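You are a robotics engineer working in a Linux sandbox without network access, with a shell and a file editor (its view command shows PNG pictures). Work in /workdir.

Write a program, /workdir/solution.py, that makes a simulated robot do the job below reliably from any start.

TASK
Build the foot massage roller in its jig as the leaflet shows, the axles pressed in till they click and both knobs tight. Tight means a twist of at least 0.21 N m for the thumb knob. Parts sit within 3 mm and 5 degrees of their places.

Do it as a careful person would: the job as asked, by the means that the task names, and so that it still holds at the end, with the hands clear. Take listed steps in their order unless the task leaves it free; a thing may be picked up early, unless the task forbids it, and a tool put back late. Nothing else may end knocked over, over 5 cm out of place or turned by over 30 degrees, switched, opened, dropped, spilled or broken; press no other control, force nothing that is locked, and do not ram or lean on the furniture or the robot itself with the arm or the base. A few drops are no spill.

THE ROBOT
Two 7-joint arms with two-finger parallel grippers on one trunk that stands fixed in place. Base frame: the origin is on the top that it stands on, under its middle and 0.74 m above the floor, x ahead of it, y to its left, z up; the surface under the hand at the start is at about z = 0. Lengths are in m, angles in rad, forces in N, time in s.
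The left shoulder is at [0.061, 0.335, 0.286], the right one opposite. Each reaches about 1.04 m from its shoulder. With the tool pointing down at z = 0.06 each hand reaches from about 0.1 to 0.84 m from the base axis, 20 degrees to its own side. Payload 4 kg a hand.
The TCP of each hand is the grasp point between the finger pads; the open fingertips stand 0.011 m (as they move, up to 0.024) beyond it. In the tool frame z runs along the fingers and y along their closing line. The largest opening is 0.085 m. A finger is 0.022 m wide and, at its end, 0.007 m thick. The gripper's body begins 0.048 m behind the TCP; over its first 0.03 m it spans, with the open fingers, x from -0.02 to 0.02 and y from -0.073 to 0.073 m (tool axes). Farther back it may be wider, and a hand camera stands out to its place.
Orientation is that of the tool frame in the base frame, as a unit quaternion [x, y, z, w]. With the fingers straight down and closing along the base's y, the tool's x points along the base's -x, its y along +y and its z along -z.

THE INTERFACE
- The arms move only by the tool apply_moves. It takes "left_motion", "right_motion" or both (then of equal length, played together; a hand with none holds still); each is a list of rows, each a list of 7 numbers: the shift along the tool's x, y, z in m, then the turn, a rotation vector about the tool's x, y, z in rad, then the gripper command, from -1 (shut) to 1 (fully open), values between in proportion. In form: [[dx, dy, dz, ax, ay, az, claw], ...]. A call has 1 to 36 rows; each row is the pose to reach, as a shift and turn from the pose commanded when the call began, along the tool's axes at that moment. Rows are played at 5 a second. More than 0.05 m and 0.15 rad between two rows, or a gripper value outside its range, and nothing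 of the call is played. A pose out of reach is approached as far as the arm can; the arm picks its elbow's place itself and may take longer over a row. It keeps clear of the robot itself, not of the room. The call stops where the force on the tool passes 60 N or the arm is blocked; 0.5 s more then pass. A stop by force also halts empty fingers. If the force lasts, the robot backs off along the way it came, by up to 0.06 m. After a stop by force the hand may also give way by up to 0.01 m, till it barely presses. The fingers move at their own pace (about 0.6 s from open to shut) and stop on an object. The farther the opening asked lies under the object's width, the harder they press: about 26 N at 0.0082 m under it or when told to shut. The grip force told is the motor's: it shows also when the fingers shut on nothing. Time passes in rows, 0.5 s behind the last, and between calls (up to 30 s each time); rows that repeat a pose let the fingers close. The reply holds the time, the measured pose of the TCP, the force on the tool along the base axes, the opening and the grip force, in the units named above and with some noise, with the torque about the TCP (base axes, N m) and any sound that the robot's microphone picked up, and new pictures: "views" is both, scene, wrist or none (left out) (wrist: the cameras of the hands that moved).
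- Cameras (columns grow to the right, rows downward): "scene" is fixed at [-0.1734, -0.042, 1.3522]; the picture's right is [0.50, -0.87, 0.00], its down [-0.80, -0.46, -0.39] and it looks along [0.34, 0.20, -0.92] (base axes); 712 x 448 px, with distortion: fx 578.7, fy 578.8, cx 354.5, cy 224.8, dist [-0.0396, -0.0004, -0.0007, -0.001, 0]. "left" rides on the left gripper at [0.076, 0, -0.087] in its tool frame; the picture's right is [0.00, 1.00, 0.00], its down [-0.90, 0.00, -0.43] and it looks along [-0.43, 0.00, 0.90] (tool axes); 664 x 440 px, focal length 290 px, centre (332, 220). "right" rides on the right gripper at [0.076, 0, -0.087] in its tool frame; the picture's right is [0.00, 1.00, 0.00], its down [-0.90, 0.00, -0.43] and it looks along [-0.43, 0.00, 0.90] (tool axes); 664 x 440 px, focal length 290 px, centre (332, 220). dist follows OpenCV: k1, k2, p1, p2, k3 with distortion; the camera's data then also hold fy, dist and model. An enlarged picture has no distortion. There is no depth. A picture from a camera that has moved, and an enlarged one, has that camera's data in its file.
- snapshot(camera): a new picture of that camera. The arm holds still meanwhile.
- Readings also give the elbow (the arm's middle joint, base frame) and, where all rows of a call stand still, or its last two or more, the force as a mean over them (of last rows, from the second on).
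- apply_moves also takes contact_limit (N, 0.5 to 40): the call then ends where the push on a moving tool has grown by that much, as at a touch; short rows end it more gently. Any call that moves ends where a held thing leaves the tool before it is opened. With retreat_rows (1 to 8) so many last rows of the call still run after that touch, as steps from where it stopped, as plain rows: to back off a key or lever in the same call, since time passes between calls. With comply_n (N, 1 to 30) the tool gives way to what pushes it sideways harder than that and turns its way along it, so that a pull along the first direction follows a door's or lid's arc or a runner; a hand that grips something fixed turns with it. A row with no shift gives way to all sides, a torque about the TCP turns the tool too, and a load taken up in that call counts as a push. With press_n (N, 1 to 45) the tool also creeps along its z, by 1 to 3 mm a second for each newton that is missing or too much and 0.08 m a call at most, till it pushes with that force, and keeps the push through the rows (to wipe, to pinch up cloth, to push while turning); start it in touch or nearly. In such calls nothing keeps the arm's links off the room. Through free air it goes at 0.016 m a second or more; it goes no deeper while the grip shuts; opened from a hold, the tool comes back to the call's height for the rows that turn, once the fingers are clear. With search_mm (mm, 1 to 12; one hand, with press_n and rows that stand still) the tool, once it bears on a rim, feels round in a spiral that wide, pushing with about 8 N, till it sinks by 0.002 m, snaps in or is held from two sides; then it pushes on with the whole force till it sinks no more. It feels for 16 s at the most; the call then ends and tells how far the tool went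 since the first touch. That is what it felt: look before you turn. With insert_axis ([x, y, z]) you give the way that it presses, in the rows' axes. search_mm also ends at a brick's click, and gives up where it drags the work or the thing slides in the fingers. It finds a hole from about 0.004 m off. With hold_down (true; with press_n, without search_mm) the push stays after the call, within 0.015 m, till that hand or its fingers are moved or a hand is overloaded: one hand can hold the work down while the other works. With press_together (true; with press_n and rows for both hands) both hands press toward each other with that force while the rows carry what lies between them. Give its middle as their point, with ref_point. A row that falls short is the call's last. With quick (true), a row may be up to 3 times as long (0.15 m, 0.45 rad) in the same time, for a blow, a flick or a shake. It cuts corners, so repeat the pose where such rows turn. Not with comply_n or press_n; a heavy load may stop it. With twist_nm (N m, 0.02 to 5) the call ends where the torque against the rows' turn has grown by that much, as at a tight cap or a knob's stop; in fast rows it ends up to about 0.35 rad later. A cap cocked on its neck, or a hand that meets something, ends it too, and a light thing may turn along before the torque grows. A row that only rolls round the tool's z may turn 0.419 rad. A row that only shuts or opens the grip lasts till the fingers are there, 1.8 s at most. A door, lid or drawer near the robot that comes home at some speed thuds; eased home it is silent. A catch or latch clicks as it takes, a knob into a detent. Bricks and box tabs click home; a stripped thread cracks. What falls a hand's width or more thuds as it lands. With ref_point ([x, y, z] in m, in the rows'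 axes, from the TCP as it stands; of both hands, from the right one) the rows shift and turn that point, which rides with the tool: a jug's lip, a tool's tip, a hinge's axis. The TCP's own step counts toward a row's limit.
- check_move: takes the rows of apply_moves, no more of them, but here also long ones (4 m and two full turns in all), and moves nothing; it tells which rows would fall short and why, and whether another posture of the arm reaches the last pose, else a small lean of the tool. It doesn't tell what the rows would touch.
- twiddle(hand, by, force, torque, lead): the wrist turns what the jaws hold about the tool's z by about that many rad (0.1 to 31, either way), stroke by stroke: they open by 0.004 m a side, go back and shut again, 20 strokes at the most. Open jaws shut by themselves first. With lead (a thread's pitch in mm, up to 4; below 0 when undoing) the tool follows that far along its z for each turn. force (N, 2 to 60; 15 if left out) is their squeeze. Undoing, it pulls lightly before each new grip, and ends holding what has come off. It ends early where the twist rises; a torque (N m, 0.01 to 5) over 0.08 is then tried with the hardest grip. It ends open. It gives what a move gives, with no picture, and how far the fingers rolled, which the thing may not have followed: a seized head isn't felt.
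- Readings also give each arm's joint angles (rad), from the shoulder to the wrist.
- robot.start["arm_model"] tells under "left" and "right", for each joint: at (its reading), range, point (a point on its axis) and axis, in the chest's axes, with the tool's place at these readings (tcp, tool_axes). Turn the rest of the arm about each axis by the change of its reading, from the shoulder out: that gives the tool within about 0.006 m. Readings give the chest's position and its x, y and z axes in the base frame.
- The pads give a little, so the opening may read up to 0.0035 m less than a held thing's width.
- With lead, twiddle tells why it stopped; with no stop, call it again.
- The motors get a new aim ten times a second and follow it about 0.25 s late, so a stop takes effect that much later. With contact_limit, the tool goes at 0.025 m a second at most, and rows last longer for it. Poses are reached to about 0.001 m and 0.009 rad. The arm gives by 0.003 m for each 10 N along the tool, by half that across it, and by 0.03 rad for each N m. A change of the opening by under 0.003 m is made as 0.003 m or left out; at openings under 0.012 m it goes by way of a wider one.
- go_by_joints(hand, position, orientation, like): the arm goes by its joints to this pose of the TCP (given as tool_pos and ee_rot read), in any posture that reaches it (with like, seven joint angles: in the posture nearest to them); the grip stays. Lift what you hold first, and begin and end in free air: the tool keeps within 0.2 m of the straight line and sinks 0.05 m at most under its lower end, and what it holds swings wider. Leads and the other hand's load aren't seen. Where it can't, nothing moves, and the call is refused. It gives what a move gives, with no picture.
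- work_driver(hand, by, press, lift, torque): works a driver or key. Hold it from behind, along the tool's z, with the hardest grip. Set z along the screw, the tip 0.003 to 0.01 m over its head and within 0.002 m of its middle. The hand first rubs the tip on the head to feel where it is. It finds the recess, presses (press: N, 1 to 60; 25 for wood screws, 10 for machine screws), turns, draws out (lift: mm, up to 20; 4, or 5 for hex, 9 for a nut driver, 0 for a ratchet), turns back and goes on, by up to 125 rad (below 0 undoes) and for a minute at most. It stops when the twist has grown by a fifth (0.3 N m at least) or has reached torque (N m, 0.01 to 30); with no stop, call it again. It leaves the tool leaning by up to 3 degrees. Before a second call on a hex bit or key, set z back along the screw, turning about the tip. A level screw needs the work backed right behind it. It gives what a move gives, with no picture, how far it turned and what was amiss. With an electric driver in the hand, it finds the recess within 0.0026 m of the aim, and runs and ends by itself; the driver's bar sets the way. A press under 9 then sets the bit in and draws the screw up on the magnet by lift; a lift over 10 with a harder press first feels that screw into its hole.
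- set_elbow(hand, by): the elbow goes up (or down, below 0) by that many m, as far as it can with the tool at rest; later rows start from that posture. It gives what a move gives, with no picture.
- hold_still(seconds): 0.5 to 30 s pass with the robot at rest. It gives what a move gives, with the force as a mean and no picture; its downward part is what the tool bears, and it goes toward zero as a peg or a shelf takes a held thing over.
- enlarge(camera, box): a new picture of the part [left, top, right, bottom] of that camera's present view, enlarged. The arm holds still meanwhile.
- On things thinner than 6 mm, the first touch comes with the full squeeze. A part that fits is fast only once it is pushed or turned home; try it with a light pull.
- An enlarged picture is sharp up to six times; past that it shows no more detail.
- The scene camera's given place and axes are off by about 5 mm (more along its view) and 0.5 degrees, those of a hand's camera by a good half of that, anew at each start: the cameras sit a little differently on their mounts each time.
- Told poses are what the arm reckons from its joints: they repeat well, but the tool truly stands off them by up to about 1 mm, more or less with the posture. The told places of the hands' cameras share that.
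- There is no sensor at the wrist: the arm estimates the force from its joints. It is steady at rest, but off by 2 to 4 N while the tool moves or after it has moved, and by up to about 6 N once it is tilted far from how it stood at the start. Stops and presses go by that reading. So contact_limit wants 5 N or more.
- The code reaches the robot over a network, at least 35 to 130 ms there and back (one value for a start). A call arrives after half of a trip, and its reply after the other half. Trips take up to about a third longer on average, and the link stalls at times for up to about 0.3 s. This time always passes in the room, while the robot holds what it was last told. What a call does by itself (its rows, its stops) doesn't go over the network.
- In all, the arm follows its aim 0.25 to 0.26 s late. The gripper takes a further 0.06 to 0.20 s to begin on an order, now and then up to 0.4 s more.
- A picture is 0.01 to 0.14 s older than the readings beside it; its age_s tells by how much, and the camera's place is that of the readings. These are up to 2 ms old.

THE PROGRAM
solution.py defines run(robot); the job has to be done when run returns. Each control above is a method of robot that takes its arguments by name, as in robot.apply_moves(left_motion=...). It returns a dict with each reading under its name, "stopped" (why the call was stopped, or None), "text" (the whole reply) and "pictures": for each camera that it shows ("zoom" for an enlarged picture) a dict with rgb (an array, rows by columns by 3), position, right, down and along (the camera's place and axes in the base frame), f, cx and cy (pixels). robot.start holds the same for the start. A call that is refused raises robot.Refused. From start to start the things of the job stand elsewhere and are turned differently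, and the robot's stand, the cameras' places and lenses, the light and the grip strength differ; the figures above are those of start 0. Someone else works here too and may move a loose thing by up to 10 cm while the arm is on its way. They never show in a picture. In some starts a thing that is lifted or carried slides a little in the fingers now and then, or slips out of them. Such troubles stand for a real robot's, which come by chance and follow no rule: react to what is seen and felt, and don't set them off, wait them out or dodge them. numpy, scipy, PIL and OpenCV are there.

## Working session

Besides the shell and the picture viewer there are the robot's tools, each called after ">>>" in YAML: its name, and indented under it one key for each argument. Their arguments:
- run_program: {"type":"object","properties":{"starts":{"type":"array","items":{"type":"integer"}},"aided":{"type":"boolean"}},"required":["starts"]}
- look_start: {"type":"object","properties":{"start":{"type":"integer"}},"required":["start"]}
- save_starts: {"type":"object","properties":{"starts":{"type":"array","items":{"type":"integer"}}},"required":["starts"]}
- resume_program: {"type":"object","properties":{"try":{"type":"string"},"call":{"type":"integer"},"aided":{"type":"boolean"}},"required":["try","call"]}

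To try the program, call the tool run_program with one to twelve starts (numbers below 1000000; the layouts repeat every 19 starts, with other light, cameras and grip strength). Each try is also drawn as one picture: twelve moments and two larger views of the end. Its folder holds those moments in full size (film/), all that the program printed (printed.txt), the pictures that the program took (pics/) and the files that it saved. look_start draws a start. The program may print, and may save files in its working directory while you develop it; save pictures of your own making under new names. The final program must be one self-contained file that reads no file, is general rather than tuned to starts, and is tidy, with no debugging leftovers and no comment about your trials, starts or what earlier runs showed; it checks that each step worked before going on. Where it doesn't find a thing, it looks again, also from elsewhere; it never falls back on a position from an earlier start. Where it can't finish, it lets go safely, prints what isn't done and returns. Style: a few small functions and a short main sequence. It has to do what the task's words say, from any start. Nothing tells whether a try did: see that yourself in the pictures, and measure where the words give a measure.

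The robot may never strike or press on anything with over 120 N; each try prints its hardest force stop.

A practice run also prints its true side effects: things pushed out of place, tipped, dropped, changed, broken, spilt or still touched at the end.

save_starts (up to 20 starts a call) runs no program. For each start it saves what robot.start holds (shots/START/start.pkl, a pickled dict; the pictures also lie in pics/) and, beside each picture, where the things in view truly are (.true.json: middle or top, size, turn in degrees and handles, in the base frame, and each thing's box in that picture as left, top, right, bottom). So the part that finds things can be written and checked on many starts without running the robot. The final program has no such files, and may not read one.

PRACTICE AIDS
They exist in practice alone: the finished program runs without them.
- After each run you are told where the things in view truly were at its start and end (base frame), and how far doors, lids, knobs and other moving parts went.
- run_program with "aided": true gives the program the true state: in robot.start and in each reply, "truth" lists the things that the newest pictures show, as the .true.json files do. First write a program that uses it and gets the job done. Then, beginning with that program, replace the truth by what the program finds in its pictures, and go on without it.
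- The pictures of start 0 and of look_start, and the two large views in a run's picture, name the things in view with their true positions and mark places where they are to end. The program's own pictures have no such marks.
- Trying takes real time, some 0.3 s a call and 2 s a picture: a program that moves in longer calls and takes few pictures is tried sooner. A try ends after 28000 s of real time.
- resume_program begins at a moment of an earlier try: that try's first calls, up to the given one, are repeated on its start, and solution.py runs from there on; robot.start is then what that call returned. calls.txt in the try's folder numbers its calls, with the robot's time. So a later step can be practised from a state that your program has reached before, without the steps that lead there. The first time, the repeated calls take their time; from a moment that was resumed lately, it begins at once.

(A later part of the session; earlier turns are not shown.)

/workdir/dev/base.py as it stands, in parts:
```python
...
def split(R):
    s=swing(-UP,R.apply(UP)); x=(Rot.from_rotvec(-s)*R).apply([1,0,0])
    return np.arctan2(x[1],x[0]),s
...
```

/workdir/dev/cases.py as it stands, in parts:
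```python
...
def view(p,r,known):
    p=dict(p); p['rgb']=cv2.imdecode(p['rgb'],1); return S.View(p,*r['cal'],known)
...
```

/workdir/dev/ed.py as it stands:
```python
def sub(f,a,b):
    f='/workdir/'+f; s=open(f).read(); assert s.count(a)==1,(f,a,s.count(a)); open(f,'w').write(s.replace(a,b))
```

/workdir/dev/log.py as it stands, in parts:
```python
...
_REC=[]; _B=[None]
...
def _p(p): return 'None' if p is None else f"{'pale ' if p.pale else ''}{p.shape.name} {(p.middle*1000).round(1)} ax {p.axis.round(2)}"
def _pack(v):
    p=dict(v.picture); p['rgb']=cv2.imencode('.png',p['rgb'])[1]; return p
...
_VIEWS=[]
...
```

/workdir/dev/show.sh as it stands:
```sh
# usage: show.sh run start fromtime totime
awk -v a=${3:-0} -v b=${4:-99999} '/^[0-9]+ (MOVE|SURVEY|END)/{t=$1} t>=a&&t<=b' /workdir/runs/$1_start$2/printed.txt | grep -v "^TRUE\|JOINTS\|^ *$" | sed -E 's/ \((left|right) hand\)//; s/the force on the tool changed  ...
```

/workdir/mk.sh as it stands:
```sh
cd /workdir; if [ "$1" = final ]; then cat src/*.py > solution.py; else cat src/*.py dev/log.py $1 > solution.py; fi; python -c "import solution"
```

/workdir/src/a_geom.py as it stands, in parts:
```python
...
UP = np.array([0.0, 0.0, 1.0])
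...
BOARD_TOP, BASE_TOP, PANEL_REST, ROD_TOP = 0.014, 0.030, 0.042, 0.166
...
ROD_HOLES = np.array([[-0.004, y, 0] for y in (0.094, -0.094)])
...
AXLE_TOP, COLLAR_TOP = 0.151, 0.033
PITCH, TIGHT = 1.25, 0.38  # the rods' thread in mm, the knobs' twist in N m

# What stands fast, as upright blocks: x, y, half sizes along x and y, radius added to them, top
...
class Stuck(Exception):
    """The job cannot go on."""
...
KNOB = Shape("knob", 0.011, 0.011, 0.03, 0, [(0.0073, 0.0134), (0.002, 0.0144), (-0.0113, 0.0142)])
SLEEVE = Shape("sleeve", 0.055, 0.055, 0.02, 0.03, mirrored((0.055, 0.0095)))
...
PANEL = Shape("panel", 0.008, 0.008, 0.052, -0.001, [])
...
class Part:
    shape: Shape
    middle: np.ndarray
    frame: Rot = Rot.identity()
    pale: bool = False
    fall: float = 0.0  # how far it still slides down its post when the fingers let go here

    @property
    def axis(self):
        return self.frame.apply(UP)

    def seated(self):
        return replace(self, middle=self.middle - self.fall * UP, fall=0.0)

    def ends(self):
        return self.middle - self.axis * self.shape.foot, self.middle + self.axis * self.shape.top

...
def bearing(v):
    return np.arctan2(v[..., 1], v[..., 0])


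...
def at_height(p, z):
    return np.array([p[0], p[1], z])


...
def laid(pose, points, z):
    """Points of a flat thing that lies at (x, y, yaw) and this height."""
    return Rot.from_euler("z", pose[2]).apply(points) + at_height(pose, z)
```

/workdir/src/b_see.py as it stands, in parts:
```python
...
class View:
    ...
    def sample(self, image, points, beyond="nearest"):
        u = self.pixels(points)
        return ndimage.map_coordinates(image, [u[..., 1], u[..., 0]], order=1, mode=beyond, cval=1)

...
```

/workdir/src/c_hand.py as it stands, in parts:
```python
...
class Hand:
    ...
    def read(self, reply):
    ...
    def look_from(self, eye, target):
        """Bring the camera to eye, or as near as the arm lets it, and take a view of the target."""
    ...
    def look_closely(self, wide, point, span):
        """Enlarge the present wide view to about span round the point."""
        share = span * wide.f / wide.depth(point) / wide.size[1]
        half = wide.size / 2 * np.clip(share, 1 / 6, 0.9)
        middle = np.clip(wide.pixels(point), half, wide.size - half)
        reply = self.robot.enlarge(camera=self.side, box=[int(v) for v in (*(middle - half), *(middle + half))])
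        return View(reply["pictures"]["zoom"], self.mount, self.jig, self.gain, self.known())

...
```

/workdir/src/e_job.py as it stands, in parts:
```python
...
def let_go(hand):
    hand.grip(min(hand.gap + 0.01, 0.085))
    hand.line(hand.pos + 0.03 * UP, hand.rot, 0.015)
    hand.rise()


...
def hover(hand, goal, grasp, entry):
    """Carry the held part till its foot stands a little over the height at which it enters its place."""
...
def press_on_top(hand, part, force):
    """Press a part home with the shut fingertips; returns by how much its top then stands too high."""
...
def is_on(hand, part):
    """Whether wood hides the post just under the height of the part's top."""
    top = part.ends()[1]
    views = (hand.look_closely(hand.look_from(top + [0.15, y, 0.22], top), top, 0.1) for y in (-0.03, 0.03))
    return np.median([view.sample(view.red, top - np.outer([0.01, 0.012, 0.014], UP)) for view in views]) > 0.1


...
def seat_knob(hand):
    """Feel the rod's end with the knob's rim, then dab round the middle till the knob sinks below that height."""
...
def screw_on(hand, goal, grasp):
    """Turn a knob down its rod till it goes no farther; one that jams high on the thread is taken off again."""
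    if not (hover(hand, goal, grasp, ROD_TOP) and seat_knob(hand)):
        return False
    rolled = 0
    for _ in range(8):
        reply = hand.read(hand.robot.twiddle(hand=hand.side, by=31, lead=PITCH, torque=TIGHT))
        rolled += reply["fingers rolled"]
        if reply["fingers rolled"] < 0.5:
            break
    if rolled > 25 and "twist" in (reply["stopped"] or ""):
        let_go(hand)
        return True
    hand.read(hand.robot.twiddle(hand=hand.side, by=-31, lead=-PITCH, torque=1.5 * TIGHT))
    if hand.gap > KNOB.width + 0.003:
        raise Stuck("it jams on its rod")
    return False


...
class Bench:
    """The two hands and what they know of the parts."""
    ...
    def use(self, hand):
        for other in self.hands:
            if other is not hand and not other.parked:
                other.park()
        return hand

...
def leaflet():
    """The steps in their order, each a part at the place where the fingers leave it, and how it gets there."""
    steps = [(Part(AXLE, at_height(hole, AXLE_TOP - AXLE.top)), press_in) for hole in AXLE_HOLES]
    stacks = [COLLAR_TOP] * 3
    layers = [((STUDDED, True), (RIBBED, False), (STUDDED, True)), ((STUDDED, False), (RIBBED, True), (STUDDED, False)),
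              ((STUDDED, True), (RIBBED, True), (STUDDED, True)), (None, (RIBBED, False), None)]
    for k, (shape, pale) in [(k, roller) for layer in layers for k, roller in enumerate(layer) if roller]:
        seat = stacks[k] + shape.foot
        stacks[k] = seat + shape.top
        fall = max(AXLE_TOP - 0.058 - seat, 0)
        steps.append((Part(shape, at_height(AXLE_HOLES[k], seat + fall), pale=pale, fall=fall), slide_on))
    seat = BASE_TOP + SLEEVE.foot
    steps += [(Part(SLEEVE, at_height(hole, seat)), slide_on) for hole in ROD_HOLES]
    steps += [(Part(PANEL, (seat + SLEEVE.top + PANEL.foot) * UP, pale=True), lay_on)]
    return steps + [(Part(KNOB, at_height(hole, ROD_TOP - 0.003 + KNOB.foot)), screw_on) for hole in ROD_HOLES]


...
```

```bash
cd /workdir && cat > dev/x6.py <<'E'

# ======== experiment: is_on before and after each roller and sleeve
def _redness(hand, part):
    top = part.ends()[1]
    views = [hand.look_closely(hand.look_from(top + [0.15, y, 0.22], top), top, 0.1) for y in (-0.03, 0.03)]
    return np.round([view.sample(view.red, top - np.outer([0.01, 0.012, 0.014], UP)) for view in views],2).ravel()
_fit6=Bench.fit
def _f6(b,goal,fasten):
    h=lambda:b.use(min(b.hands,key=lambda h:h.parked))
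    if fasten is slide_on: print('ISON before',_p(goal),_redness(h(),goal.seated()))
    _fit6(b,goal,fasten)
    if fasten is slide_on:
        g=b.fitted.pop(); print('ISON after ',_p(goal),_redness(h(),goal.seated())); b.fitted.append(g)
Bench.fit=_f6
E
sh mk.sh dev/x6.py; cat dev/sum.sh
```

```text
for d in /workdir/runs/$1_start*; do s=${d##*start}; echo "== $s ($((s%19))): $(sh /workdir/dev/show.sh $1 $s | grep -o "[A-Z]* FAILED\|Stopped.*\.\|CRASH\|REFUSED [a-z_]*\|proud.*\|seated\|left the tool\|^[0-9]* END\|rose to the torque" | uniq -c | sed -E 's/^ *1 //; s/^ *([0-9]+) ([a-zA-Z])/\1x \2/' | tr '\n' ';')"; done
```

>>> run_program:
  starts: [107,108,109,110]
  aided: true

```text
start 107: the program ran to its end; ended at 1312 s after 738 calls; force stops 0; side effects: none; picture: runs/021_start107/film.png
truly, at the start (base frame, m): side panel middle [0.417, 0.088, 0.034], turned -90.0 degrees; pale studded roller middle [0.276, 0.488, 0.032], turned 34.0 degrees; dark studded roller middle [0.333, 0.241, 0.032], turned 23.0 degrees; pale studded roller middle [0.175, 0.349, 0.018], turned -59.0 degrees; dark ribbed roller middle [0.482, 0.439, 0.027], turned 127.0 degrees; pale ribbed roller middle [0.152, 0.279, 0.013], turned 9.0 degrees; pale ribbed roller middle [0.399, 0.427, 0.027], turned 170.0 degrees; dark ribbed roller middle [0.181, 0.483, 0.013], turned -15.0 degrees; pale studded roller middle [0.47, 0.325, 0.032], turned 44.0 degrees; dark studded roller middle [0.263, 0.244, 0.032], turned 64.0 degrees; pale studded roller middle [0.335, 0.381, 0.032], turned 11.0 degrees; spacer sleeve middle [0.412, -0.132, 0.069], turned -90.0 degrees; spacer sleeve middle [0.412, -0.212, 0.069], turned -90.0 degrees; roller axle middle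 [0.327, -0.112, 0.085], turned -90.0 degrees; roller axle middle [0.327, -0.177, 0.085], turned -90.0 degrees; roller axle middle [0.327, -0.242, 0.085], turned -90.0 degrees
truly, at the end (base frame, m): side panel middle [0.272, 0.088, 0.148], turned -90.0 degrees; pale studded roller middle [0.283, 0.133, 0.121], turned -75.0 degrees; dark studded roller middle [0.283, 0.134, 0.085], turned -23.0 degrees; pale studded roller middle [0.282, 0.042, 0.121], turned -177.0 degrees; dark ribbed roller middle [0.283, 0.087, 0.045], turned 38.0 degrees; pale ribbed roller middle [0.283, 0.088, 0.099], turned -56.0 degrees; pale ribbed roller middle [0.283, 0.088, 0.072], turned 46.0 degrees; dark ribbed roller middle [0.283, 0.088, 0.125], turned -105.0 degrees; pale studded roller middle [0.283, 0.134, 0.05], turned -58.0 degrees; dark studded roller middle [0.282, 0.042, 0.085], turned 26.0 degrees; pale studded roller middle [0.283, 0.041, 0.05], turned -67.0 degrees; spacer sleeve middle [0.268, 0.182, 0.085], turned -67.0 degrees; spacer sleeve middle [0.267, -0.007, 0.085], turned -113.0 degrees; roller axle middle [0.283, 0.134, 0.085], turned -60.0 degrees; roller axle middle [0.283, 0.088, 0.085], turned -60.0 degrees; roller axle middle [0.283, 0.042, 0.085], turned -45.0 degrees

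start 108: the program ran to its end; ended at 1640 s after 666 calls; force stops 0; side effects: none; picture: runs/021_start108/film.png
truly, at the start (base frame, m): side panel middle [0.417, 0.188, 0.034], turned -90.0 degrees; pale studded roller middle [0.175, 0.587, 0.018], turned 110.0 degrees; dark studded roller middle [0.346, 0.519, 0.032], turned 125.0 degrees; pale studded roller middle [0.147, 0.435, 0.018], turned -167.0 degrees; dark ribbed roller middle [0.415, 0.554, 0.027], turned 97.0 degrees; pale ribbed roller middle [0.322, 0.364, 0.027], turned -90.0 degrees; pale ribbed roller middle [0.381, 0.423, 0.027], turned -16.0 degrees; dark ribbed roller middle [0.15, 0.518, 0.013], turned -179.0 degrees; pale studded roller middle [0.478, 0.45, 0.032], turned -66.0 degrees; dark studded roller middle [0.208, 0.368, 0.032], turned -171.0 degrees; pale studded roller middle [0.322, 0.432, 0.032], turned -90.0 degrees; spacer sleeve middle [0.412, -0.032, 0.069], turned -90.0 degrees; spacer sleeve middle [0.412, -0.112, 0.069], turned -90.0 degrees; roller axle middle [0.327, -0.012, 0.085], turned -90.0 degrees; roller axle middle [0.327, -0.077, 0.085], turned -90.0 degrees; roller axle middle [0.327, -0.142, 0.085], turned -90.0 degrees
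truly, at the end (base frame, m): side panel middle [0.272, 0.188, 0.148], turned -91.0 degrees; pale studded roller middle [0.283, 0.235, 0.121], turned 20.0 degrees; dark studded roller middle [0.283, 0.235, 0.085], turned 47.0 degrees; pale studded roller middle [0.282, 0.142, 0.121], turned 38.0 degrees; dark ribbed roller middle [0.283, 0.188, 0.045], turned 45.0 degrees; pale ribbed roller middle [0.283, 0.188, 0.099], turned -165.0 degrees; pale ribbed roller middle [0.283, 0.189, 0.072], turned -100.0 degrees; dark ribbed roller middle [0.283, 0.189, 0.125], turned 46.0 degrees; pale studded roller middle [0.283, 0.234, 0.05], turned -161.0 degrees; dark studded roller middle [0.283, 0.142, 0.085], turned 163.0 degrees; pale studded roller middle [0.282, 0.142, 0.05], turned 139.0 degrees; spacer sleeve middle [0.269, 0.282, 0.085], turned -91.0 degrees; spacer sleeve middle [0.267, 0.094, 0.085], turned -120.0 degrees; roller axle middle [0.283, 0.234, 0.085], turned -61.0 degrees; roller axle middle [0.283, 0.188, 0.085], turned -76.0 degrees; roller axle middle [0.283, 0.142, 0.085], turned -60.0 degrees

start 109: the program ran to its end; ended at 1338 s after 718 calls; force stops 0; side effects: none; picture: runs/021_start109/film.png
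truly, at the start (base frame, m): side panel middle [0.367, 0.238, 0.034], turned -90.0 degrees; pale studded roller middle [0.115, 0.487, 0.018], turned -6.0 degrees; dark studded roller middle [0.272, 0.55, 0.032], turned -90.0 degrees; pale studded roller middle [0.154, 0.651, 0.032], turned 139.0 degrees; dark ribbed roller middle [0.296, 0.497, 0.027], turned -173.0 degrees; pale ribbed roller middle [0.252, 0.427, 0.027], turned 33.0 degrees; pale ribbed roller middle [0.341, 0.597, 0.027], turned -162.0 degrees; dark ribbed roller middle [0.118, 0.561, 0.013], turned -119.0 degrees; pale studded roller middle [0.272, 0.618, 0.032], turned -90.0 degrees; dark studded roller middle [0.122, 0.401, 0.018], turned 123.0 degrees; pale studded roller middle [0.415, 0.502, 0.032], turned 179.0 degrees; spacer sleeve middle [0.362, 0.018, 0.069], turned -90.0 degrees; spacer sleeve middle [0.362, -0.062, 0.069], turned -90.0 degrees; roller axle middle [0.277, -0.027, 0.085], turned -90.0 degrees; roller axle middle [0.277, -0.092, 0.085], turned -90.0 degrees; thumb knob middle [0.174, -0.14, 0.025], turned -90.0 degrees
truly, at the end (base frame, m): side panel middle [0.222, 0.239, 0.148], turned -90.0 degrees; pale studded roller middle [0.233, 0.284, 0.05], turned -21.0 degrees; dark studded roller middle [0.233, 0.284, 0.085], turned -132.0 degrees; pale studded roller middle [0.233, 0.192, 0.121], turned 6.0 degrees; dark ribbed roller middle [0.233, 0.238, 0.045], turned 45.0 degrees; pale ribbed roller middle [0.233, 0.239, 0.072], turned -35.0 degrees; pale ribbed roller middle [0.233, 0.238, 0.099], turned 92.0 degrees; dark ribbed roller middle [0.233, 0.238, 0.125], turned 137.0 degrees; pale studded roller middle [0.233, 0.284, 0.121], turned 166.0 degrees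; dark studded roller middle [0.233, 0.192, 0.085], turned 93.0 degrees; pale studded roller middle [0.233, 0.193, 0.05], turned 33.0 degrees; spacer sleeve middle [0.218, 0.332, 0.085], turned -2.0 degrees; spacer sleeve middle [0.218, 0.144, 0.085], turned -120.0 degrees; roller axle middle [0.233, 0.284, 0.085], turned -45.0 degrees; roller axle middle [0.233, 0.238, 0.085], turned -75.0 degrees; roller axle middle [0.233, 0.192, 0.085], turned -60.0 degrees

start 110: the program ran to its end; ended at 1366 s after 717 calls; force stops 0; side effects: none; picture: runs/021_start110/film.png
truly, at the start (base frame, m): side panel middle [0.367, 0.138, 0.034], turned -90.0 degrees; dark studded roller middle [0.272, 0.45, 0.032], turned -90.0 degrees; pale studded roller middle [0.195, 0.486, 0.032], turned -123.0 degrees; dark ribbed roller middle [0.349, 0.424, 0.027], turned -27.0 degrees; pale ribbed roller middle [0.272, 0.314, 0.027], turned -90.0 degrees; pale ribbed roller middle [0.41, 0.489, 0.027], turned -92.0 degrees; dark ribbed roller middle [0.257, 0.547, 0.027], turned 140.0 degrees; pale studded roller middle [0.429, 0.429, 0.032], turned -8.0 degrees; dark studded roller middle [0.205, 0.291, 0.032], turned -122.0 degrees; pale studded roller middle [0.272, 0.382, 0.032], turned -90.0 degrees; spacer sleeve middle [0.362, -0.082, 0.069], turned -90.0 degrees; spacer sleeve middle [0.362, -0.162, 0.069], turned -90.0 degrees; roller axle middle [0.277, -0.062, 0.085], turned -90.0 degrees; roller axle middle [0.277, -0.127, 0.085], turned -90.0 degrees; roller axle middle [0.277, -0.192, 0.085], turned -90.0 degrees; thumb knob middle [0.12, -0.171, 0.011], turned -179.0 degrees
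truly, at the end (base frame, m): side panel middle [0.222, 0.139, 0.148], turned -91.0 degrees; pale studded roller middle [0.233, 0.092, 0.121], turned 13.0 degrees; dark studded roller middle [0.234, 0.184, 0.085], turned 166.0 degrees; pale studded roller middle [0.234, 0.184, 0.121], turned 104.0 degrees; dark ribbed roller middle [0.233, 0.139, 0.045], turned -133.0 degrees; pale ribbed roller middle [0.233, 0.138, 0.099], turned -166.0 degrees; pale ribbed roller middle [0.234, 0.138, 0.072], turned 179.0 degrees; dark ribbed roller middle [0.233, 0.138, 0.125], turned -9.0 degrees; pale studded roller middle [0.233, 0.092, 0.05], turned -101.0 degrees; dark studded roller middle [0.233, 0.093, 0.085], turned -106.0 degrees; pale studded roller middle [0.234, 0.185, 0.05], turned -96.0 degrees; spacer sleeve middle [0.219, 0.233, 0.085], turned -61.0 degrees; spacer sleeve middle [0.217, 0.044, 0.085], turned -39.0 degrees; roller axle middle [0.233, 0.184, 0.085], turned -61.0 degrees; roller axle middle [0.233, 0.138, 0.085], turned -60.0 degrees; roller axle middle [0.233, 0.092, 0.085], turned -46.0 degrees
```

```bash
cd /workdir; sh dev/sum.sh 021; python - <<'E'
import glob,re,numpy as np
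for d in sorted(glob.glob('runs/021_*')):
    for w in ('before','after'):
        L=[l for l in open(d+'/printed.txt') if l.startswith('ISON '+w)]
        print(d[-3:],w,[float(np.median([float(x) for x in l.split('[')[-1].strip(']\n').split()]).round(2)) for l in L])
E
rm -rf runs/*/pics
```

```text
== 107 (12): left the tool;PICK FAILED;proud -0.1;seated;2x rose to the torque;seated;2x rose to the torque;1300x END;
== 108 (13): proud -0.3;seated;6x rose to the torque;seated;5x rose to the torque;1628x END;
== 109 (14): REFUSED go_by_joints;PICK FAILED;proud -0.1;seated;2x rose to the torque;seated;2x rose to the torque;1330x END;
== 110 (15): REFUSED go_by_joints;PICK FAILED;proud 0.1;seated;2x rose to the torque;seated;2x rose to the torque;1355x END;
107 before [0.14, 0.18, 0.14, -0.11, -0.04, -0.09, 0.08, -0.04, 0.02, 0.05, -0.1, -0.11]
107 after [0.16, 0.26, 0.16, 0.27, 0.16, 0.19, 0.16, 0.16, 0.15, 0.26, 0.27, 0.31]
108 before [0.15, 0.19, 0.17, -0.07, -0.04, -0.08, 0.06, 0.0, 0.06, 0.08, -0.06, -0.08]
108 after [0.17, 0.26, 0.19, 0.24, 0.16, 0.3, 0.16, 0.2, 0.19, 0.25, 0.28, 0.36]
109 before [0.13, 0.15, 0.12, -0.08, -0.06, -0.08, 0.04, -0.03, 0.04, 0.06, -0.1, -0.1]
109 after [0.14, 0.25, 0.16, 0.26, 0.16, 0.29, 0.12, 0.18, 0.06, 0.24, 0.27, 0.35]
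110 before [0.11, 0.16, 0.13, -0.12, -0.1, -0.12, 0.04, -0.06, 0.04, 0.05, -0.11, -0.12]
110 after [0.18, 0.22, 0.18, 0.24, 0.18, 0.22, 0.16, 0.2, 0.15, 0.26, 0.29, 0.23]
```

```bash
cd /workdir && sh dev/show.sh 021 108 | grep -A9 "seated" | cut -c1-330; for s in 109 110; do echo == $s; sh dev/show.sh 021 $s | grep -B3 -A2 "REFUSED\|PICK FAILED" | cut -c1-260; done
```

```text
 seated [-4.5 93.8 190.8]
 twiddle 858.1 {'hand': 'left', 'by': 31, 'lead': 1.25, 'torque': 0.38} [0.2689, 0.2817, 0.1891] [0.11, -0.15, 0.12] ['fingers rolled: 15.376', 'strokes: 6']
 twiddle 929.6 {'hand': 'left', 'by': 31, 'lead': 1.25, 'torque': 0.38} [0.2686, 0.2825, 0.1848] [0.33, 0.12, 0.14] ['fingers rolled: 15.533', 'strokes: 6']
 twiddle 980.9 {'hand': 'left', 'by': 31, 'lead': 1.25, 'torque': 0.38} [0.2688, 0.282, 0.182] [0.26, -0.16, 0.06] ['fingers rolled: 7.208', 'strokes: 5', 'stopped: the twist at the wrist rose to the torque ask
 twiddle 1010.6 {'hand': 'left', 'by': 31, 'lead': 1.25, 'torque': 0.38} [0.2692, 0.2824, 0.1817] [0.01, -0.04, 0.0] ['fingers rolled: 4.102', 'strokes: 4', 'stopped: the twist at the wrist rose to the torque a
 twiddle 1040.3 {'hand': 'left', 'by': 31, 'lead': 1.25, 'torque': 0.38} [0.2691, 0.2822, 0.1816] [0.15, -0.13, 0.14] ['fingers rolled: 4.189', 'strokes: 4', 'stopped: the twist at the wrist rose to the torque 
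 twiddle 1073.6 {'hand': 'left', 'by': 31, 'lead': 1.25, 'torque': 0.38} [0.2688, 0.2818, 0.1806] [0.12, 0.01, -0.03] ['fingers rolled: 3.176', 'strokes: 5', 'stopped: the twist at the wrist rose to the torque 
 twiddle 1132.9 {'hand': 'left', 'by': 31, 'lead': 1.25, 'torque': 0.38} [0.2688, 0.2817, 0.1804] [0.24, -0.15, -0.04] ['fingers rolled: 7.086', 'strokes: 8', 'stopped: the twist at the wrist rose to the torque
 twiddle 1169.8 {'hand': 'left', 'by': 31, 'lead': 1.25, 'torque': 0.38} [0.2682, 0.2819, 0.1798] [0.02, -0.25, -0.02] ['fingers rolled: 4.119', 'strokes: 5', 'stopped: the twist at the wrist rose to the torque
1172 MOVE left knob [-101.7 -309.1 11. ] lean 0 head 345 -> GOAL [-4. -94. 174.] head 315
--
 seated [-4.2 -94. 191. ]
 twiddle 1268.4 {'hand': 'left', 'by': 31, 'lead': 1.25, 'torque': 0.38} [0.2689, 0.0937, 0.1876] [0.11, 0.17, -0.03] ['fingers rolled: 16.755', 'strokes: 6']
 twiddle 1328.0 {'hand': 'left', 'by': 31, 'lead': 1.25, 'torque': 0.38} [0.2693, 0.0944, 0.1853] [0.35, -0.05, 0.05] ['fingers rolled: 12.566', 'strokes: 5']
 twiddle 1391.3 {'hand': 'left', 'by': 31, 'lead': 1.25, 'torque': 0.38} [0.2687, 0.0932, 0.1843] [0.08, -0.13, 0.1] ['fingers rolled: 8.901', 'strokes: 6', 'stopped: the twist at the wrist rose to the torque a
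 twiddle 1418.7 {'hand': 'left', 'by': 31, 'lead': 1.25, 'torque': 0.38} [0.2689, 0.0951, 0.1854] [0.21, -0.12, -0.03] ['fingers rolled: 2.391', 'strokes: 3', 'stopped: the twist at the wrist rose to the torque
 twiddle 1465.0 {'hand': 'left', 'by': 31, 'lead': 1.25, 'torque': 0.38} [0.2671, 0.0942, 0.1872] [0.15, -0.06, -0.11] ['fingers rolled: 5.812', 'strokes: 5', 'stopped: the twist at the wrist rose to the torque
 twiddle 1539.5 {'hand': 'left', 'by': 31, 'lead': 1.25, 'torque': 0.38} [0.2669, 0.0945, 0.1901] [0.17, -0.1, 0.11] ['fingers rolled: 9.739', 'strokes: 7']
 twiddle 1554.1 {'hand': 'left', 'by': 31, 'lead': 1.25, 'torque': 0.38} [0.268, 0.094, 0.1902] [0.34, -0.12, 0.16] ['fingers rolled: 0.838', 'strokes: 2', 'stopped: the twist at the wrist rose to the torque as
 twiddle 1614.2 {'hand': 'left', 'by': 31, 'lead': 1.25, 'torque': 0.38} [0.2691, 0.0947, 0.1907] [0.22, -0.39, 0.15] ['fingers rolled: 6.109', 'strokes: 8', 'stopped: the twist at the wrist rose to the torque 
1628 END
== 109
 seen [0.118 0.36 ] 4 pale ribbed roller [118.4 359.1 27.3] 0.3
 seen [0.192 0.264] 4 pale studded roller [192.4 264.2 31.7] 0.44
93 SURVEY 0.05 -0.28
 REFUSED go_by_joints it found no way there; nothing moved
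 seen [-0.084 -0.3 ] 4 knob [-85.1 -299.9 11. ] 0.46
 seen [-0.048 -0.378] 4 knob [-47.1 -377.9 25. ] 0.48
--
ISON before ribbed roller [11. 0. 93.] [0.15 0.15 0.16 0.15 0.15 0.16]
300 MOVE left ribbed roller [73.3 259. 27.3] lean 8 head 75 -> GOAL [11. 0. 93.] head 300
 again [-0.1 -0.2 0. ] 0.34
 PICK FAILED gap 0.0524
320 SURVEY 0.07 0.26
 seen [0.116 0.21 ] 4 ribbed roller [116.4 211.1 27.3] 0.21
== 110
 seen [0.138 -0.3 ] 4 sleeve [139.6 -300.8 69. ] 0.51
 seen [0.14 -0.22] 4 sleeve [139.9 -221.2 69. ] 0.51
159 MOVE right axle [54.9 -201.3 27.7] lean 0 head 45 -> GOAL [11. 46. 32.] head 75
 REFUSED go_by_joints it found no way there; nothing moved
 again [0.7 0.5 0. ] 0.82
 lowered -0.8 [11.2 45.9 109.2] 0.0097 [1.2 0.8 -0.2 1.4 0.1 1. -0. ]
--
ISON before studded roller [11. -46. 93.] [-0.12 -0.12 -0.11 -0.13 -0.11 -0.12]
458 MOVE right studded roller [-16.8 152.2 31.7] lean 0 head 90 -> GOAL [11. -46. 93.] head 75
 again None 2.25
 PICK FAILED gap 0.0518
484 SURVEY -0.02 0.15
 seen [0.014 0.154] 4 studded roller [13.7 153.9 31.7] 1.07
```

```bash
cd /workdir && for s in 107 108 109 110; do echo == $s; grep "twiddle\|seated" runs/021_start$s/printed.txt | sed -E "s/\{'hand': '(.).*\}/\1/; s/the twist at the wrist rose to the torque asked for/TORQUE/" | cut -c1-230; done; ls runs/021_start108 runs/021_start108/film; grep -c . runs/021_start108/calls.txt; grep twiddle runs/021_start108/calls.txt | head -20 | cut -c1-150
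```

```text
== 107
   seated [ -4.1  95.6 190.8]
   twiddle 937.0 l [0.2668, 0.1836, 0.1883] [-0.11, 0.37, 0.06] ['fingers rolled: 15.359', 'strokes: 6']
   twiddle 1008.6 l [0.2672, 0.1826, 0.1859] [-0.14, 0.33, 0.11] ['fingers rolled: 15.708', 'strokes: 6']
   twiddle 1057.4 l [0.2677, 0.1825, 0.1845] [-0.21, 0.29, 0.02] ['fingers rolled: 6.51', 'strokes: 5', 'stopped: TORQUE']
   twiddle 1068.7 l [0.2681, 0.1827, 0.1845] [-0.14, 0.47, 0.05] ['fingers rolled: 0.017', 'strokes: 2', 'stopped: TORQUE']
   seated [ -4.2 -93.9 191.7]
   twiddle 1164.0 l [0.2674, -0.0065, 0.1889] [-0.2, 0.12, 0.0] ['fingers rolled: 16.406', 'strokes: 6']
   twiddle 1237.0 l [0.2677, -0.0066, 0.1861] [-0.18, 0.41, -0.03] ['fingers rolled: 15.708', 'strokes: 6']
   twiddle 1276.6 l [0.2674, -0.0061, 0.1853] [-0.12, 0.33, 0.07] ['fingers rolled: 5.864', 'strokes: 4', 'stopped: TORQUE']
   twiddle 1288.1 l [0.2675, -0.0062, 0.185] [-0.07, 0.15, -0.02] ['fingers rolled: 0.017', 'strokes: 2', 'stopped: TORQUE']
== 108
   seated [ -4.5  93.8 190.8]
   twiddle 858.1 l [0.2689, 0.2817, 0.1891] [0.11, -0.15, 0.12] ['fingers rolled: 15.376', 'strokes: 6']
   twiddle 929.6 l [0.2686, 0.2825, 0.1848] [0.33, 0.12, 0.14] ['fingers rolled: 15.533', 'strokes: 6']
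   twiddle 980.9 l [0.2688, 0.282, 0.182] [0.26, -0.16, 0.06] ['fingers rolled: 7.208', 'strokes: 5', 'stopped: TORQUE']
   twiddle 1010.6 l [0.2692, 0.2824, 0.1817] [0.01, -0.04, 0.0] ['fingers rolled: 4.102', 'strokes: 4', 'stopped: TORQUE']
   twiddle 1040.3 l [0.2691, 0.2822, 0.1816] [0.15, -0.13, 0.14] ['fingers rolled: 4.189', 'strokes: 4', 'stopped: TORQUE']
   twiddle 1073.6 l [0.2688, 0.2818, 0.1806] [0.12, 0.01, -0.03] ['fingers rolled: 3.176', 'strokes: 5', 'stopped: TORQUE']
   twiddle 1132.9 l [0.2688, 0.2817, 0.1804] [0.24, -0.15, -0.04] ['fingers rolled: 7.086', 'strokes: 8', 'stopped: TORQUE']
   twiddle 1169.8 l [0.2682, 0.2819, 0.1798] [0.02, -0.25, -0.02] ['fingers rolled: 4.119', 'strokes: 5', 'stopped: TORQUE']
   seated [ -4.2 -94.  191. ]
   twiddle 1268.4 l [0.2689, 0.0937, 0.1876] [0.11, 0.17, -0.03] ['fingers rolled: 16.755', 'strokes: 6']
   twiddle 1328.0 l [0.2693, 0.0944, 0.1853] [0.35, -0.05, 0.05] ['fingers rolled: 12.566', 'strokes: 5']
   twiddle 1391.3 l [0.2687, 0.0932, 0.1843] [0.08, -0.13, 0.1] ['fingers rolled: 8.901', 'strokes: 6', 'stopped: TORQUE']
   twiddle 1418.7 l [0.2689, 0.0951, 0.1854] [0.21, -0.12, -0.03] ['fingers rolled: 2.391', 'strokes: 3', 'stopped: TORQUE']
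   twiddle 1465.0 l [0.2671, 0.0942, 0.1872] [0.15, -0.06, -0.11] ['fingers rolled: 5.812', 'strokes: 5', 'stopped: TORQUE']
   twiddle 1539.5 l [0.2669, 0.0945, 0.1901] [0.17, -0.1, 0.11] ['fingers rolled: 9.739', 'strokes: 7']
   twiddle 1554.1 l [0.268, 0.094, 0.1902] [0.34, -0.12, 0.16] ['fingers rolled: 0.838', 'strokes: 2', 'stopped: TORQUE']
   twiddle 1614.2 l [0.2691, 0.0947, 0.1907] [0.22, -0.39, 0.15] ['fingers rolled: 6.109', 'strokes: 8', 'stopped: TORQUE']
== 109
   seated [ -3.8  93.9 191.8]
   twiddle 949.7 l [0.2182, 0.3314, 0.1885] [0.32, 0.08, 0.08] ['fingers rolled: 14.835', 'strokes: 6']
   twiddle 1009.9 l [0.2175, 0.3316, 0.1863] [0.17, -0.02, 0.04] ['fingers rolled: 12.915', 'strokes: 5']
   twiddle 1075.1 l [0.218, 0.3309, 0.1843] [0.24, 0.27, 0.17] ['fingers rolled: 10.332', 'strokes: 6', 'stopped: TORQUE']
   twiddle 1086.4 l [0.218, 0.3312, 0.1843] [0.25, 0.15, 0.21] ['fingers rolled: 0.017', 'strokes: 2', 'stopped: TORQUE']
   seated [ -3.2 -94.  191.9]
   twiddle 1186.2 l [0.2187, 0.1437, 0.1892] [0.22, -0.03, 0.27] ['fingers rolled: 15.359', 'strokes: 6']
   twiddle 1245.8 l [0.2179, 0.143, 0.187] [0.42, -0.04, 0.13] ['fingers rolled: 12.566', 'strokes: 5']
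   twiddle 1311.5 l [0.2183, 0.1433, 0.1852] [0.21, 0.02, 0.26] ['fingers rolled: 10.35', 'strokes: 6', 'stopped: TORQUE']
   twiddle 1322.8 l [0.2182, 0.1432, 0.1851] [0.21, 0.17, 0.18] ['fingers rolled: 0.035', 'strokes: 2', 'stopped: TORQUE']
== 110
   seated [ -3.5  94.  190.2]
   twiddle 987.8 l [0.2171, 0.2324, 0.1881] [-0.2, -0.09, 0.08] ['fingers rolled: 15.359', 'strokes: 6']
   twiddle 1059.6 l [0.2164, 0.2326, 0.1858] [-0.12, 0.1, 0.13] ['fingers rolled: 15.708', 'strokes: 6']
   twiddle 1110.2 l [0.2176, 0.232, 0.1835] [-0.15, 0.08, 0.1] ['fingers rolled: 7.191', 'strokes: 5', 'stopped: TORQUE']
   twiddle 1121.6 l [0.2177, 0.2321, 0.1834] [-0.19, -0.08, 0.21] ['fingers rolled: 0.035', 'strokes: 2', 'stopped: TORQUE']
   seated [ -3.9 -93.9 192. ]
   twiddle 1218.7 l [0.2186, 0.044, 0.1901] [-0.11, -0.07, 0.07] ['fingers rolled: 16.755', 'strokes: 6']
   twiddle 1290.7 l [0.2172, 0.0436, 0.187] [0.04, -0.22, 0.1] ['fingers rolled: 15.708', 'strokes: 6']
   twiddle 1330.1 l [0.2174, 0.0445, 0.187] [-0.2, -0.08, 0.12] ['fingers rolled: 5.411', 'strokes: 4', 'stopped: TORQUE']
   twiddle 1341.6 l [0.2174, 0.0442, 0.187] [0.01, -0.26, 0.15] ['fingers rolled: 0.017', 'strokes: 2', 'stopped: TORQUE']
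runs/021_start108:
calls.txt
film
film.png
final.png
printed.txt
rec.pkl
solution.py

runs/021_start108/film:
00_0s.png
01_43s.png
02_109s.png
03_153s.png
04_222s.png
05_345s.png
06_477s.png
07_727s.png
08_930s.png
09_1133s.png
10_1465s.png
11_1640s.png
666
617 858.1 s twiddle
618 929.6 s twiddle
619 980.9 s twiddle
620 1010.6 s twiddle
621 1040.3 s twiddle
622 1073.6 s twiddle
623 1132.9 s twiddle
624 1169.8 s twiddle
648 1268.4 s twiddle
649 1328.0 s twiddle
650 1391.3 s twiddle
651 1418.7 s twiddle
652 1465.0 s twiddle
653 1539.5 s twiddle
654 1554.1 s twiddle
655 1614.2 s twiddle
```

View /workdir/runs/021_start108/final.png

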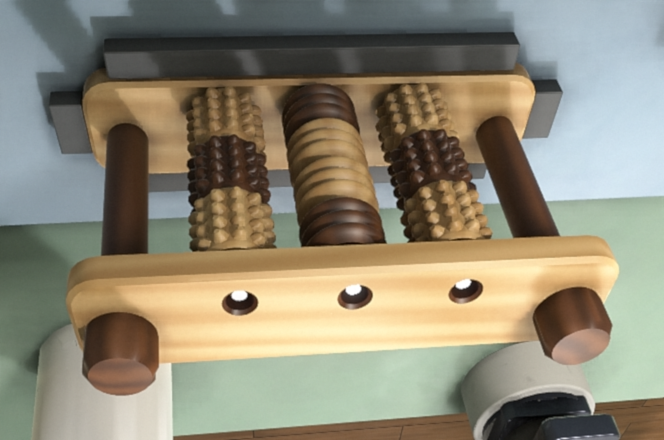

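```bash
cd /workdir && python - <<'E'
import glob,re
for f in sorted(glob.glob('runs/*/printed.txt')):
    t=open(f).read()
    r=re.findall(r"twiddle \S+ \{'hand': '(.).*?'torque': ([\d.]+).*?fingers rolled: (-?[\d.]+)(.*)",t)
    if r: print(f.split('/')[1],r[0][1],' '.join(f"{h}{float(a):.1f}{'T' if 'rose to' in x else 'S' if 'stopped' in x else ''}" for h,_,a,x in r))
E
```

```text
012_start41 0.32 l17.1 l15.7 l5.0T l7.0S l0.0S
012_start45 0.32 l2.9S l0.0S l15.2 l15.7 l9.7T
012_start46 0.32 l15.4 l15.7 l7.0T l15.4 l15.7 l6.5T
012_start53 0.32 l15.2 l15.9 l9.4T l15.2 l15.7 l15.7 l15.7 l3.4T
012_start58 0.32 l15.2 l15.7 l6.5T l16.8 l12.6 l9.0T
012_start62 0.32 l15.2 l15.7 l7.2T l16.8 l15.7 l15.7 l0.2T l-15.0
016_start57 0.38 l15.5 l12.6 l9.6T l0.0T l16.8 l15.7 l5.4T l0.0T
016_start63 0.38 l16.8 l15.7 l5.4T l0.0T r15.4 r15.5 r7.4T r0.0T
016_start64 0.38 l16.9 l12.6 l7.0T l0.6T l0.0T l16.8 l15.7 l5.4T l0.0T
016_start67 0.38 l15.2 l15.9 l7.0T l0.0T r15.9 r15.7 r6.5T r0.0T
016_start68 0.38 l15.2 l15.7 l7.2T l0.0T l16.8 l15.7 l5.8T l0.0T
016_start78 0.38 l14.8 l15.9 l7.4T l0.0T l15.4 l15.7 l6.5T l0.0T
020_start100 0.38 r15.5 r15.7 r6.5T r0.0T r15.9 r12.6 r9.7T r0.0T
020_start103 0.38 l17.1 l12.6 l8.5T l0.0T l15.4 l15.7 l6.5T l0.0T
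020_start106 0.38 l15.3 l15.7 l10.2T l0.0T l16.8 l15.7 l5.8T l0.0T
020_start95 0.38 l15.5 l15.7 l6.5T l0.0T r16.1 r15.7 r5.9T r0.0T
020_start97 0.38 l14.8 l12.7 l10.5T l0.0T
020_start98 0.38 l15.4 l15.7 l7.2T l0.0T l16.4 l15.7 l5.8T l0.0T
021_start107 0.38 l15.4 l15.7 l6.5T l0.0T l16.4 l15.7 l5.9T l0.0T
021_start108 0.38 l15.4 l15.5 l7.2T l4.1T l4.2T l3.2T l7.1T l4.1T l16.8 l12.6 l8.9T l2.4T l5.8T l9.7 l0.8T l6.1T
021_start109 0.38 l14.8 l12.9 l10.3T l0.0T l15.4 l12.6 l10.3T l0.0T
021_start110 0.38 l15.4 l15.7 l7.2T l0.0T l16.8 l15.7 l5.4T l0.0T
```

```bash
cd /workdir && grep twiddle runs/012_start4[15]/printed.txt | sed -E "s/.*\['fingers/fingers/" | cut -c1-250; cat > solution.py <<'E'
def run(robot):
    def x(r): return [l for l in r['text'].split('\n') if not l.startswith(('left','right','chest','time'))]
    for t in (0.22,0.26,0.3,0.34,0.38,0.45,0.6):
        r=robot.twiddle(hand='left',by=6,lead=1.25,torque=t); print(t,r['time'],r['left_tool_pos'],r['left_moment'],x(r))
    r=robot.apply_moves(left_motion=[[0,0,0,0,0,0,-1]]*4); print(r['left_moment'],r['left_gripper_force'],r['left_finger_gap'])
    for k in range(14):
        r=robot.apply_moves(left_motion=[[0,0,0,0,0,0.03 if k<5 else 0.1,-1]]*3); print(r['left_moment'][2],r['left_gripper_force'],r['left_finger_gap'],r['left_joint angles'][6],x(r))
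E
```

```text
fingers rolled: 17.104', 'strokes: 6']
fingers rolled: 15.708', 'strokes: 6']
fingers rolled: 4.957', 'strokes: 4', 'stopped: the twist at the wrist rose to the torque asked for']
fingers rolled: 6.981', 'strokes: 3', 'stopped: the grip shut on nothing']
fingers rolled: 0.0', 'strokes: 0', 'stopped: the jaws are shut, and hold nothing']
runs/012_start45/printed.txt:   twiddle 733.6 {'hand': 'left', 'by': 31, 'lead': 1.25, 'torque': 0.32} [0.2672, 0.2817, 0.1917] [0.05, -0.03, 0.09] ['heard: thud', 'fingers rolled: 2.897', 'strokes: 2', 'stopped: the grip shut on nothing']
fingers rolled: 0.0', 'strokes: 0', 'stopped: the jaws are shut, and hold nothing']
fingers rolled: 15.184', 'strokes: 6']
fingers rolled: 15.708', 'strokes: 6']
fingers rolled: 9.652', 'strokes: 6', 'stopped: the twist at the wrist rose to the torque asked for']
```

>>> resume_program:
  try: "021_start108"
  call: 619

```text
start 108: the program ran to its end; ended at 1239 s after 22 calls; force stops 0; side effects: fr knob0 is still touched; picture: runs/022_start108/film.png
truly, at the start (base frame, m): side panel middle [0.417, 0.188, 0.034], turned -90.0 degrees; pale studded roller middle [0.175, 0.587, 0.018], turned 110.0 degrees; dark studded roller middle [0.346, 0.519, 0.032], turned 125.0 degrees; pale studded roller middle [0.147, 0.435, 0.018], turned -167.0 degrees; dark ribbed roller middle [0.415, 0.554, 0.027], turned 97.0 degrees; pale ribbed roller middle [0.322, 0.364, 0.027], turned -90.0 degrees; pale ribbed roller middle [0.381, 0.423, 0.027], turned -16.0 degrees; dark ribbed roller middle [0.15, 0.518, 0.013], turned -179.0 degrees; pale studded roller middle [0.478, 0.45, 0.032], turned -66.0 degrees; dark studded roller middle [0.208, 0.368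, 0.032], turned -171.0 degrees; pale studded roller middle [0.322, 0.432, 0.032], turned -90.0 degrees; spacer sleeve middle [0.412, -0.032, 0.069], turned -90.0 degrees; spacer sleeve middle [0.412, -0.112, 0.069], turned -90.0 degrees; roller axle middle [0.327, -0.012, 0.085], turned -90.0 degrees; roller axle middle [0.327, -0.077, 0.085], turned -90.0 degrees; roller axle middle [0.327, -0.142, 0.085], turned -90.0 degrees
truly, at the end (base frame, m): side panel middle [0.272, 0.187, 0.148], turned -91.0 degrees; dark studded roller middle [0.283, 0.234, 0.085], turned 47.0 degrees; dark ribbed roller middle [0.283, 0.188, 0.045], turned 45.0 degrees; pale ribbed roller middle [0.283, 0.188, 0.099], turned -165.0 degrees; pale ribbed roller middle [0.283, 0.188, 0.072], turned -100.0 degrees; pale studded roller middle [0.283, 0.233, 0.05], turned -161.0 degrees; pale studded roller middle [0.282, 0.142, 0.05], turned 140.0 degrees; spacer sleeve middle [0.268, 0.281, 0.085], turned -91.0 degrees; spacer sleeve middle [0.267, 0.093, 0.085], turned -120.0 degrees; thumb knob middle [0.268, 0.281, 0.167], turned -89.0 degrees; thumb knob middle [0.171, -0.121, 0.011], turned -21.0 degrees; roller frame middle [0.272, 0.187, 0.091], turned -90.0 degrees; roller work board middle [0.357, 0.188, 0.018], turned -90.0 degrees; shipping label middle [0.24, -0.685, 0.075], turned -90.0 degrees; label feeder middle [0.266, -0.685, 0.038], turned -90.0 degrees; bath melts box middle [0.295, -0.805, 0.018], turned -84.0 degrees
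0.22 1007.3 [0.2684, 0.2821, 0.1821] [0.11, 0.19, 0.21] ['fingers rolled: 2.967', 'strokes: 4', 'stopped: the twist at the wrist rose to the torque asked for']
0.26 1033.7 [0.2689, 0.2822, 0.1822] [0.11, 0.02, 0.02] ['fingers rolled: 3.176', 'strokes: 4', 'stopped: the twist at the wrist rose to the torque asked for']
0.3 1067.4 [0.2686, 0.2822, 0.182] [0.17, -0.02, 0.15] ['fingers rolled: 3.159', 'strokes: 5', 'stopped: the twist at the wrist rose to the torque asked for']
0.34 1100.7 [0.2682, 0.282, 0.181] [0.26, -0.04, -0.01] ['fingers rolled: 6.004', 'strokes: 5']
0.38 1149.1 [0.2681, 0.282, 0.18] [0.3, -0.15, 0.06] ['fingers rolled: 5.079', 'strokes: 5', 'stopped: the twist at the wrist rose to the torque asked for']
0.45 1183.7 [0.2689, 0.281, 0.1798] [0.09, 0.17, 0.08] ['fingers rolled: 6.004', 'strokes: 4']
0.6 1220.8 [0.267, 0.2817, 0.1808] [0.2, -0.07, 0.09] ['fingers rolled: 6.004', 'strokes: 4']
[0.19, -0.12, 0.07] 21.3 0.0295
0.14 21.8 0.0295 -0.016 []
0.2 21.4 0.0291 0.012 []
0.13 21.8 0.0291 0.038 []
0.07 21.1 0.0288 0.08 []
0.04 21.4 0.0285 0.108 []
0.25 21.8 0.0276 0.194 []
0.49 21.8 0.0288 0.302 []
0.38 21.0 0.0295 0.41 []
0.4 21.9 0.0301 0.504 []
0.41 21.8 0.0301 0.599 []
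0.27 21.3 0.0295 0.705 []
0.06 21.7 0.0291 0.801 []
-0.08 21.7 0.0285 0.906 []
0.33 21.4 0.0279 1.012 []
```

```bash
cd /workdir/dev && python - <<'E'
from ed import sub
sub('src/a_geom.py','''PITCH, TIGHT = 1.25, 0.38  # the rods' thread in mm, the knobs' twist in N m
''','''PITCH = 1.25  # of the rods' thread, in mm
TWISTS = [0.38] * 4 + [0.3] * 4  # asked of a knob in turn, in N m; a weak grip slides round it before the higher one
''')
sub('src/e_job.py','''    """Turn a knob down its rod till it goes no farther; one that jams high on the thread is taken off again."""
    if not (hover(hand, goal, grasp, ROD_TOP) and seat_knob(hand)):
        return False
    rolled = 0
    for _ in range(8):
        reply = hand.read(hand.robot.twiddle(hand=hand.side, by=31, lead=PITCH, torque=TIGHT))
        rolled += reply["fingers rolled"]
        if reply["fingers rolled"] < 0.5:
            break
    if rolled > 25 and "twist" in (reply["stopped"] or ""):
        let_go(hand)
        return True
    hand.read(hand.robot.twiddle(hand=hand.side, by=-31, lead=-PITCH, torque=1.5 * TIGHT))
''','''    """Turn a knob down its rod till it has borne the twist twice; one that jams high on the thread is taken off again."""
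    if not (hover(hand, goal, grasp, ROD_TOP) and seat_knob(hand)):
        return False
    rolled, borne = 0, 0
    for twist in TWISTS:
        reply = hand.read(hand.robot.twiddle(hand=hand.side, by=31, lead=PITCH, torque=twist))
        rolled += reply["fingers rolled"]
        borne += "twist" in (reply["stopped"] or "")
        if borne == 2 or hand.gap < 0.01:
            break
    if borne and rolled > 25:
        let_go(hand)
        if abs(press_on_top(hand, goal.seated(), 8)) > 0.003:
            raise Stuck("it does not sit on the panel")
        return True
    hand.read(hand.robot.twiddle(hand=hand.side, by=-31, lead=-PITCH, torque=1.5 * TWISTS[0]))
''')
sub('src/e_job.py','''    return steps + [(Part(KNOB, at_height(hole, ROD_TOP - 0.003 + KNOB.foot)), screw_on) for hole in ROD_HOLES]''',
'''    seat += SLEEVE.top + 2 * PANEL.top + KNOB.foot
    return steps + [(Part(KNOB, at_height(hole, seat + 0.007), fall=0.007), screw_on) for hole in ROD_HOLES]''')
sub('src/a_geom.py','# how far it still slides down its post when the fingers let go here','# how far it still has to go down its post from here')
sub('src/e_job.py','''    """Whether wood hides the post just under the height of the part's top."""
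    top = part.ends()[1]
    views = (hand.look_closely(hand.look_from(top + [0.15, y, 0.22], top), top, 0.1) for y in (-0.03, 0.03))
    return np.median([view.sample(view.red, top - np.outer([0.01, 0.012, 0.014], UP)) for view in views]) > 0.1
''','''    """Whether wood of the part's colour shows both before its post and, on the far rim of its top, beside it."""
    top = part.ends()[1]
    view = hand.look_closely(hand.look_from(top + [0.2, 0, 0.21], top), top, 0.1)
    rim = laid(at_height(top, bearing(top - view.eye)), part.shape.width * np.array([[0.2, 0.28, 0], [0.2, -0.28, 0]]), top[2])
    points = np.vstack([top - 0.012 * UP, rim])
    match = (view.sample(view.red, points) > 0.03) & ((view.sample(view.pale, points) > 0.03) == part.pale)
    return match[0] and match[1:].any()
''')
E
cd .. && cat > dev/x6.py <<'E'

# ======== experiment: is_on before and after each roller and sleeve
_fit6=Bench.fit
def _on(h,part,truth):
    r=is_on(h,part); _REC.append(dict(kind='on',cal=(h.mount,h.jig,h.gain),zoom=_pack(_VIEWS[-1][1]),shape=part.shape.name,middle=part.middle,pale=part.pale,truth=truth)); print('ISON',truth,r,_p(part))
def _f6(b,goal,fasten):
    h=lambda:b.use(min(b.hands,key=lambda h:h.parked))
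    if fasten is slide_on: _on(h(),goal.seated(),False)
    _fit6(b,goal,fasten)
    if fasten is slide_on:
        g=b.fitted.pop(); _on(h(),goal.seated(),True); b.fitted.append(g)
Bench.fit=_f6
E
sh mk.sh dev/x6.py
```

```text
(no output)
```

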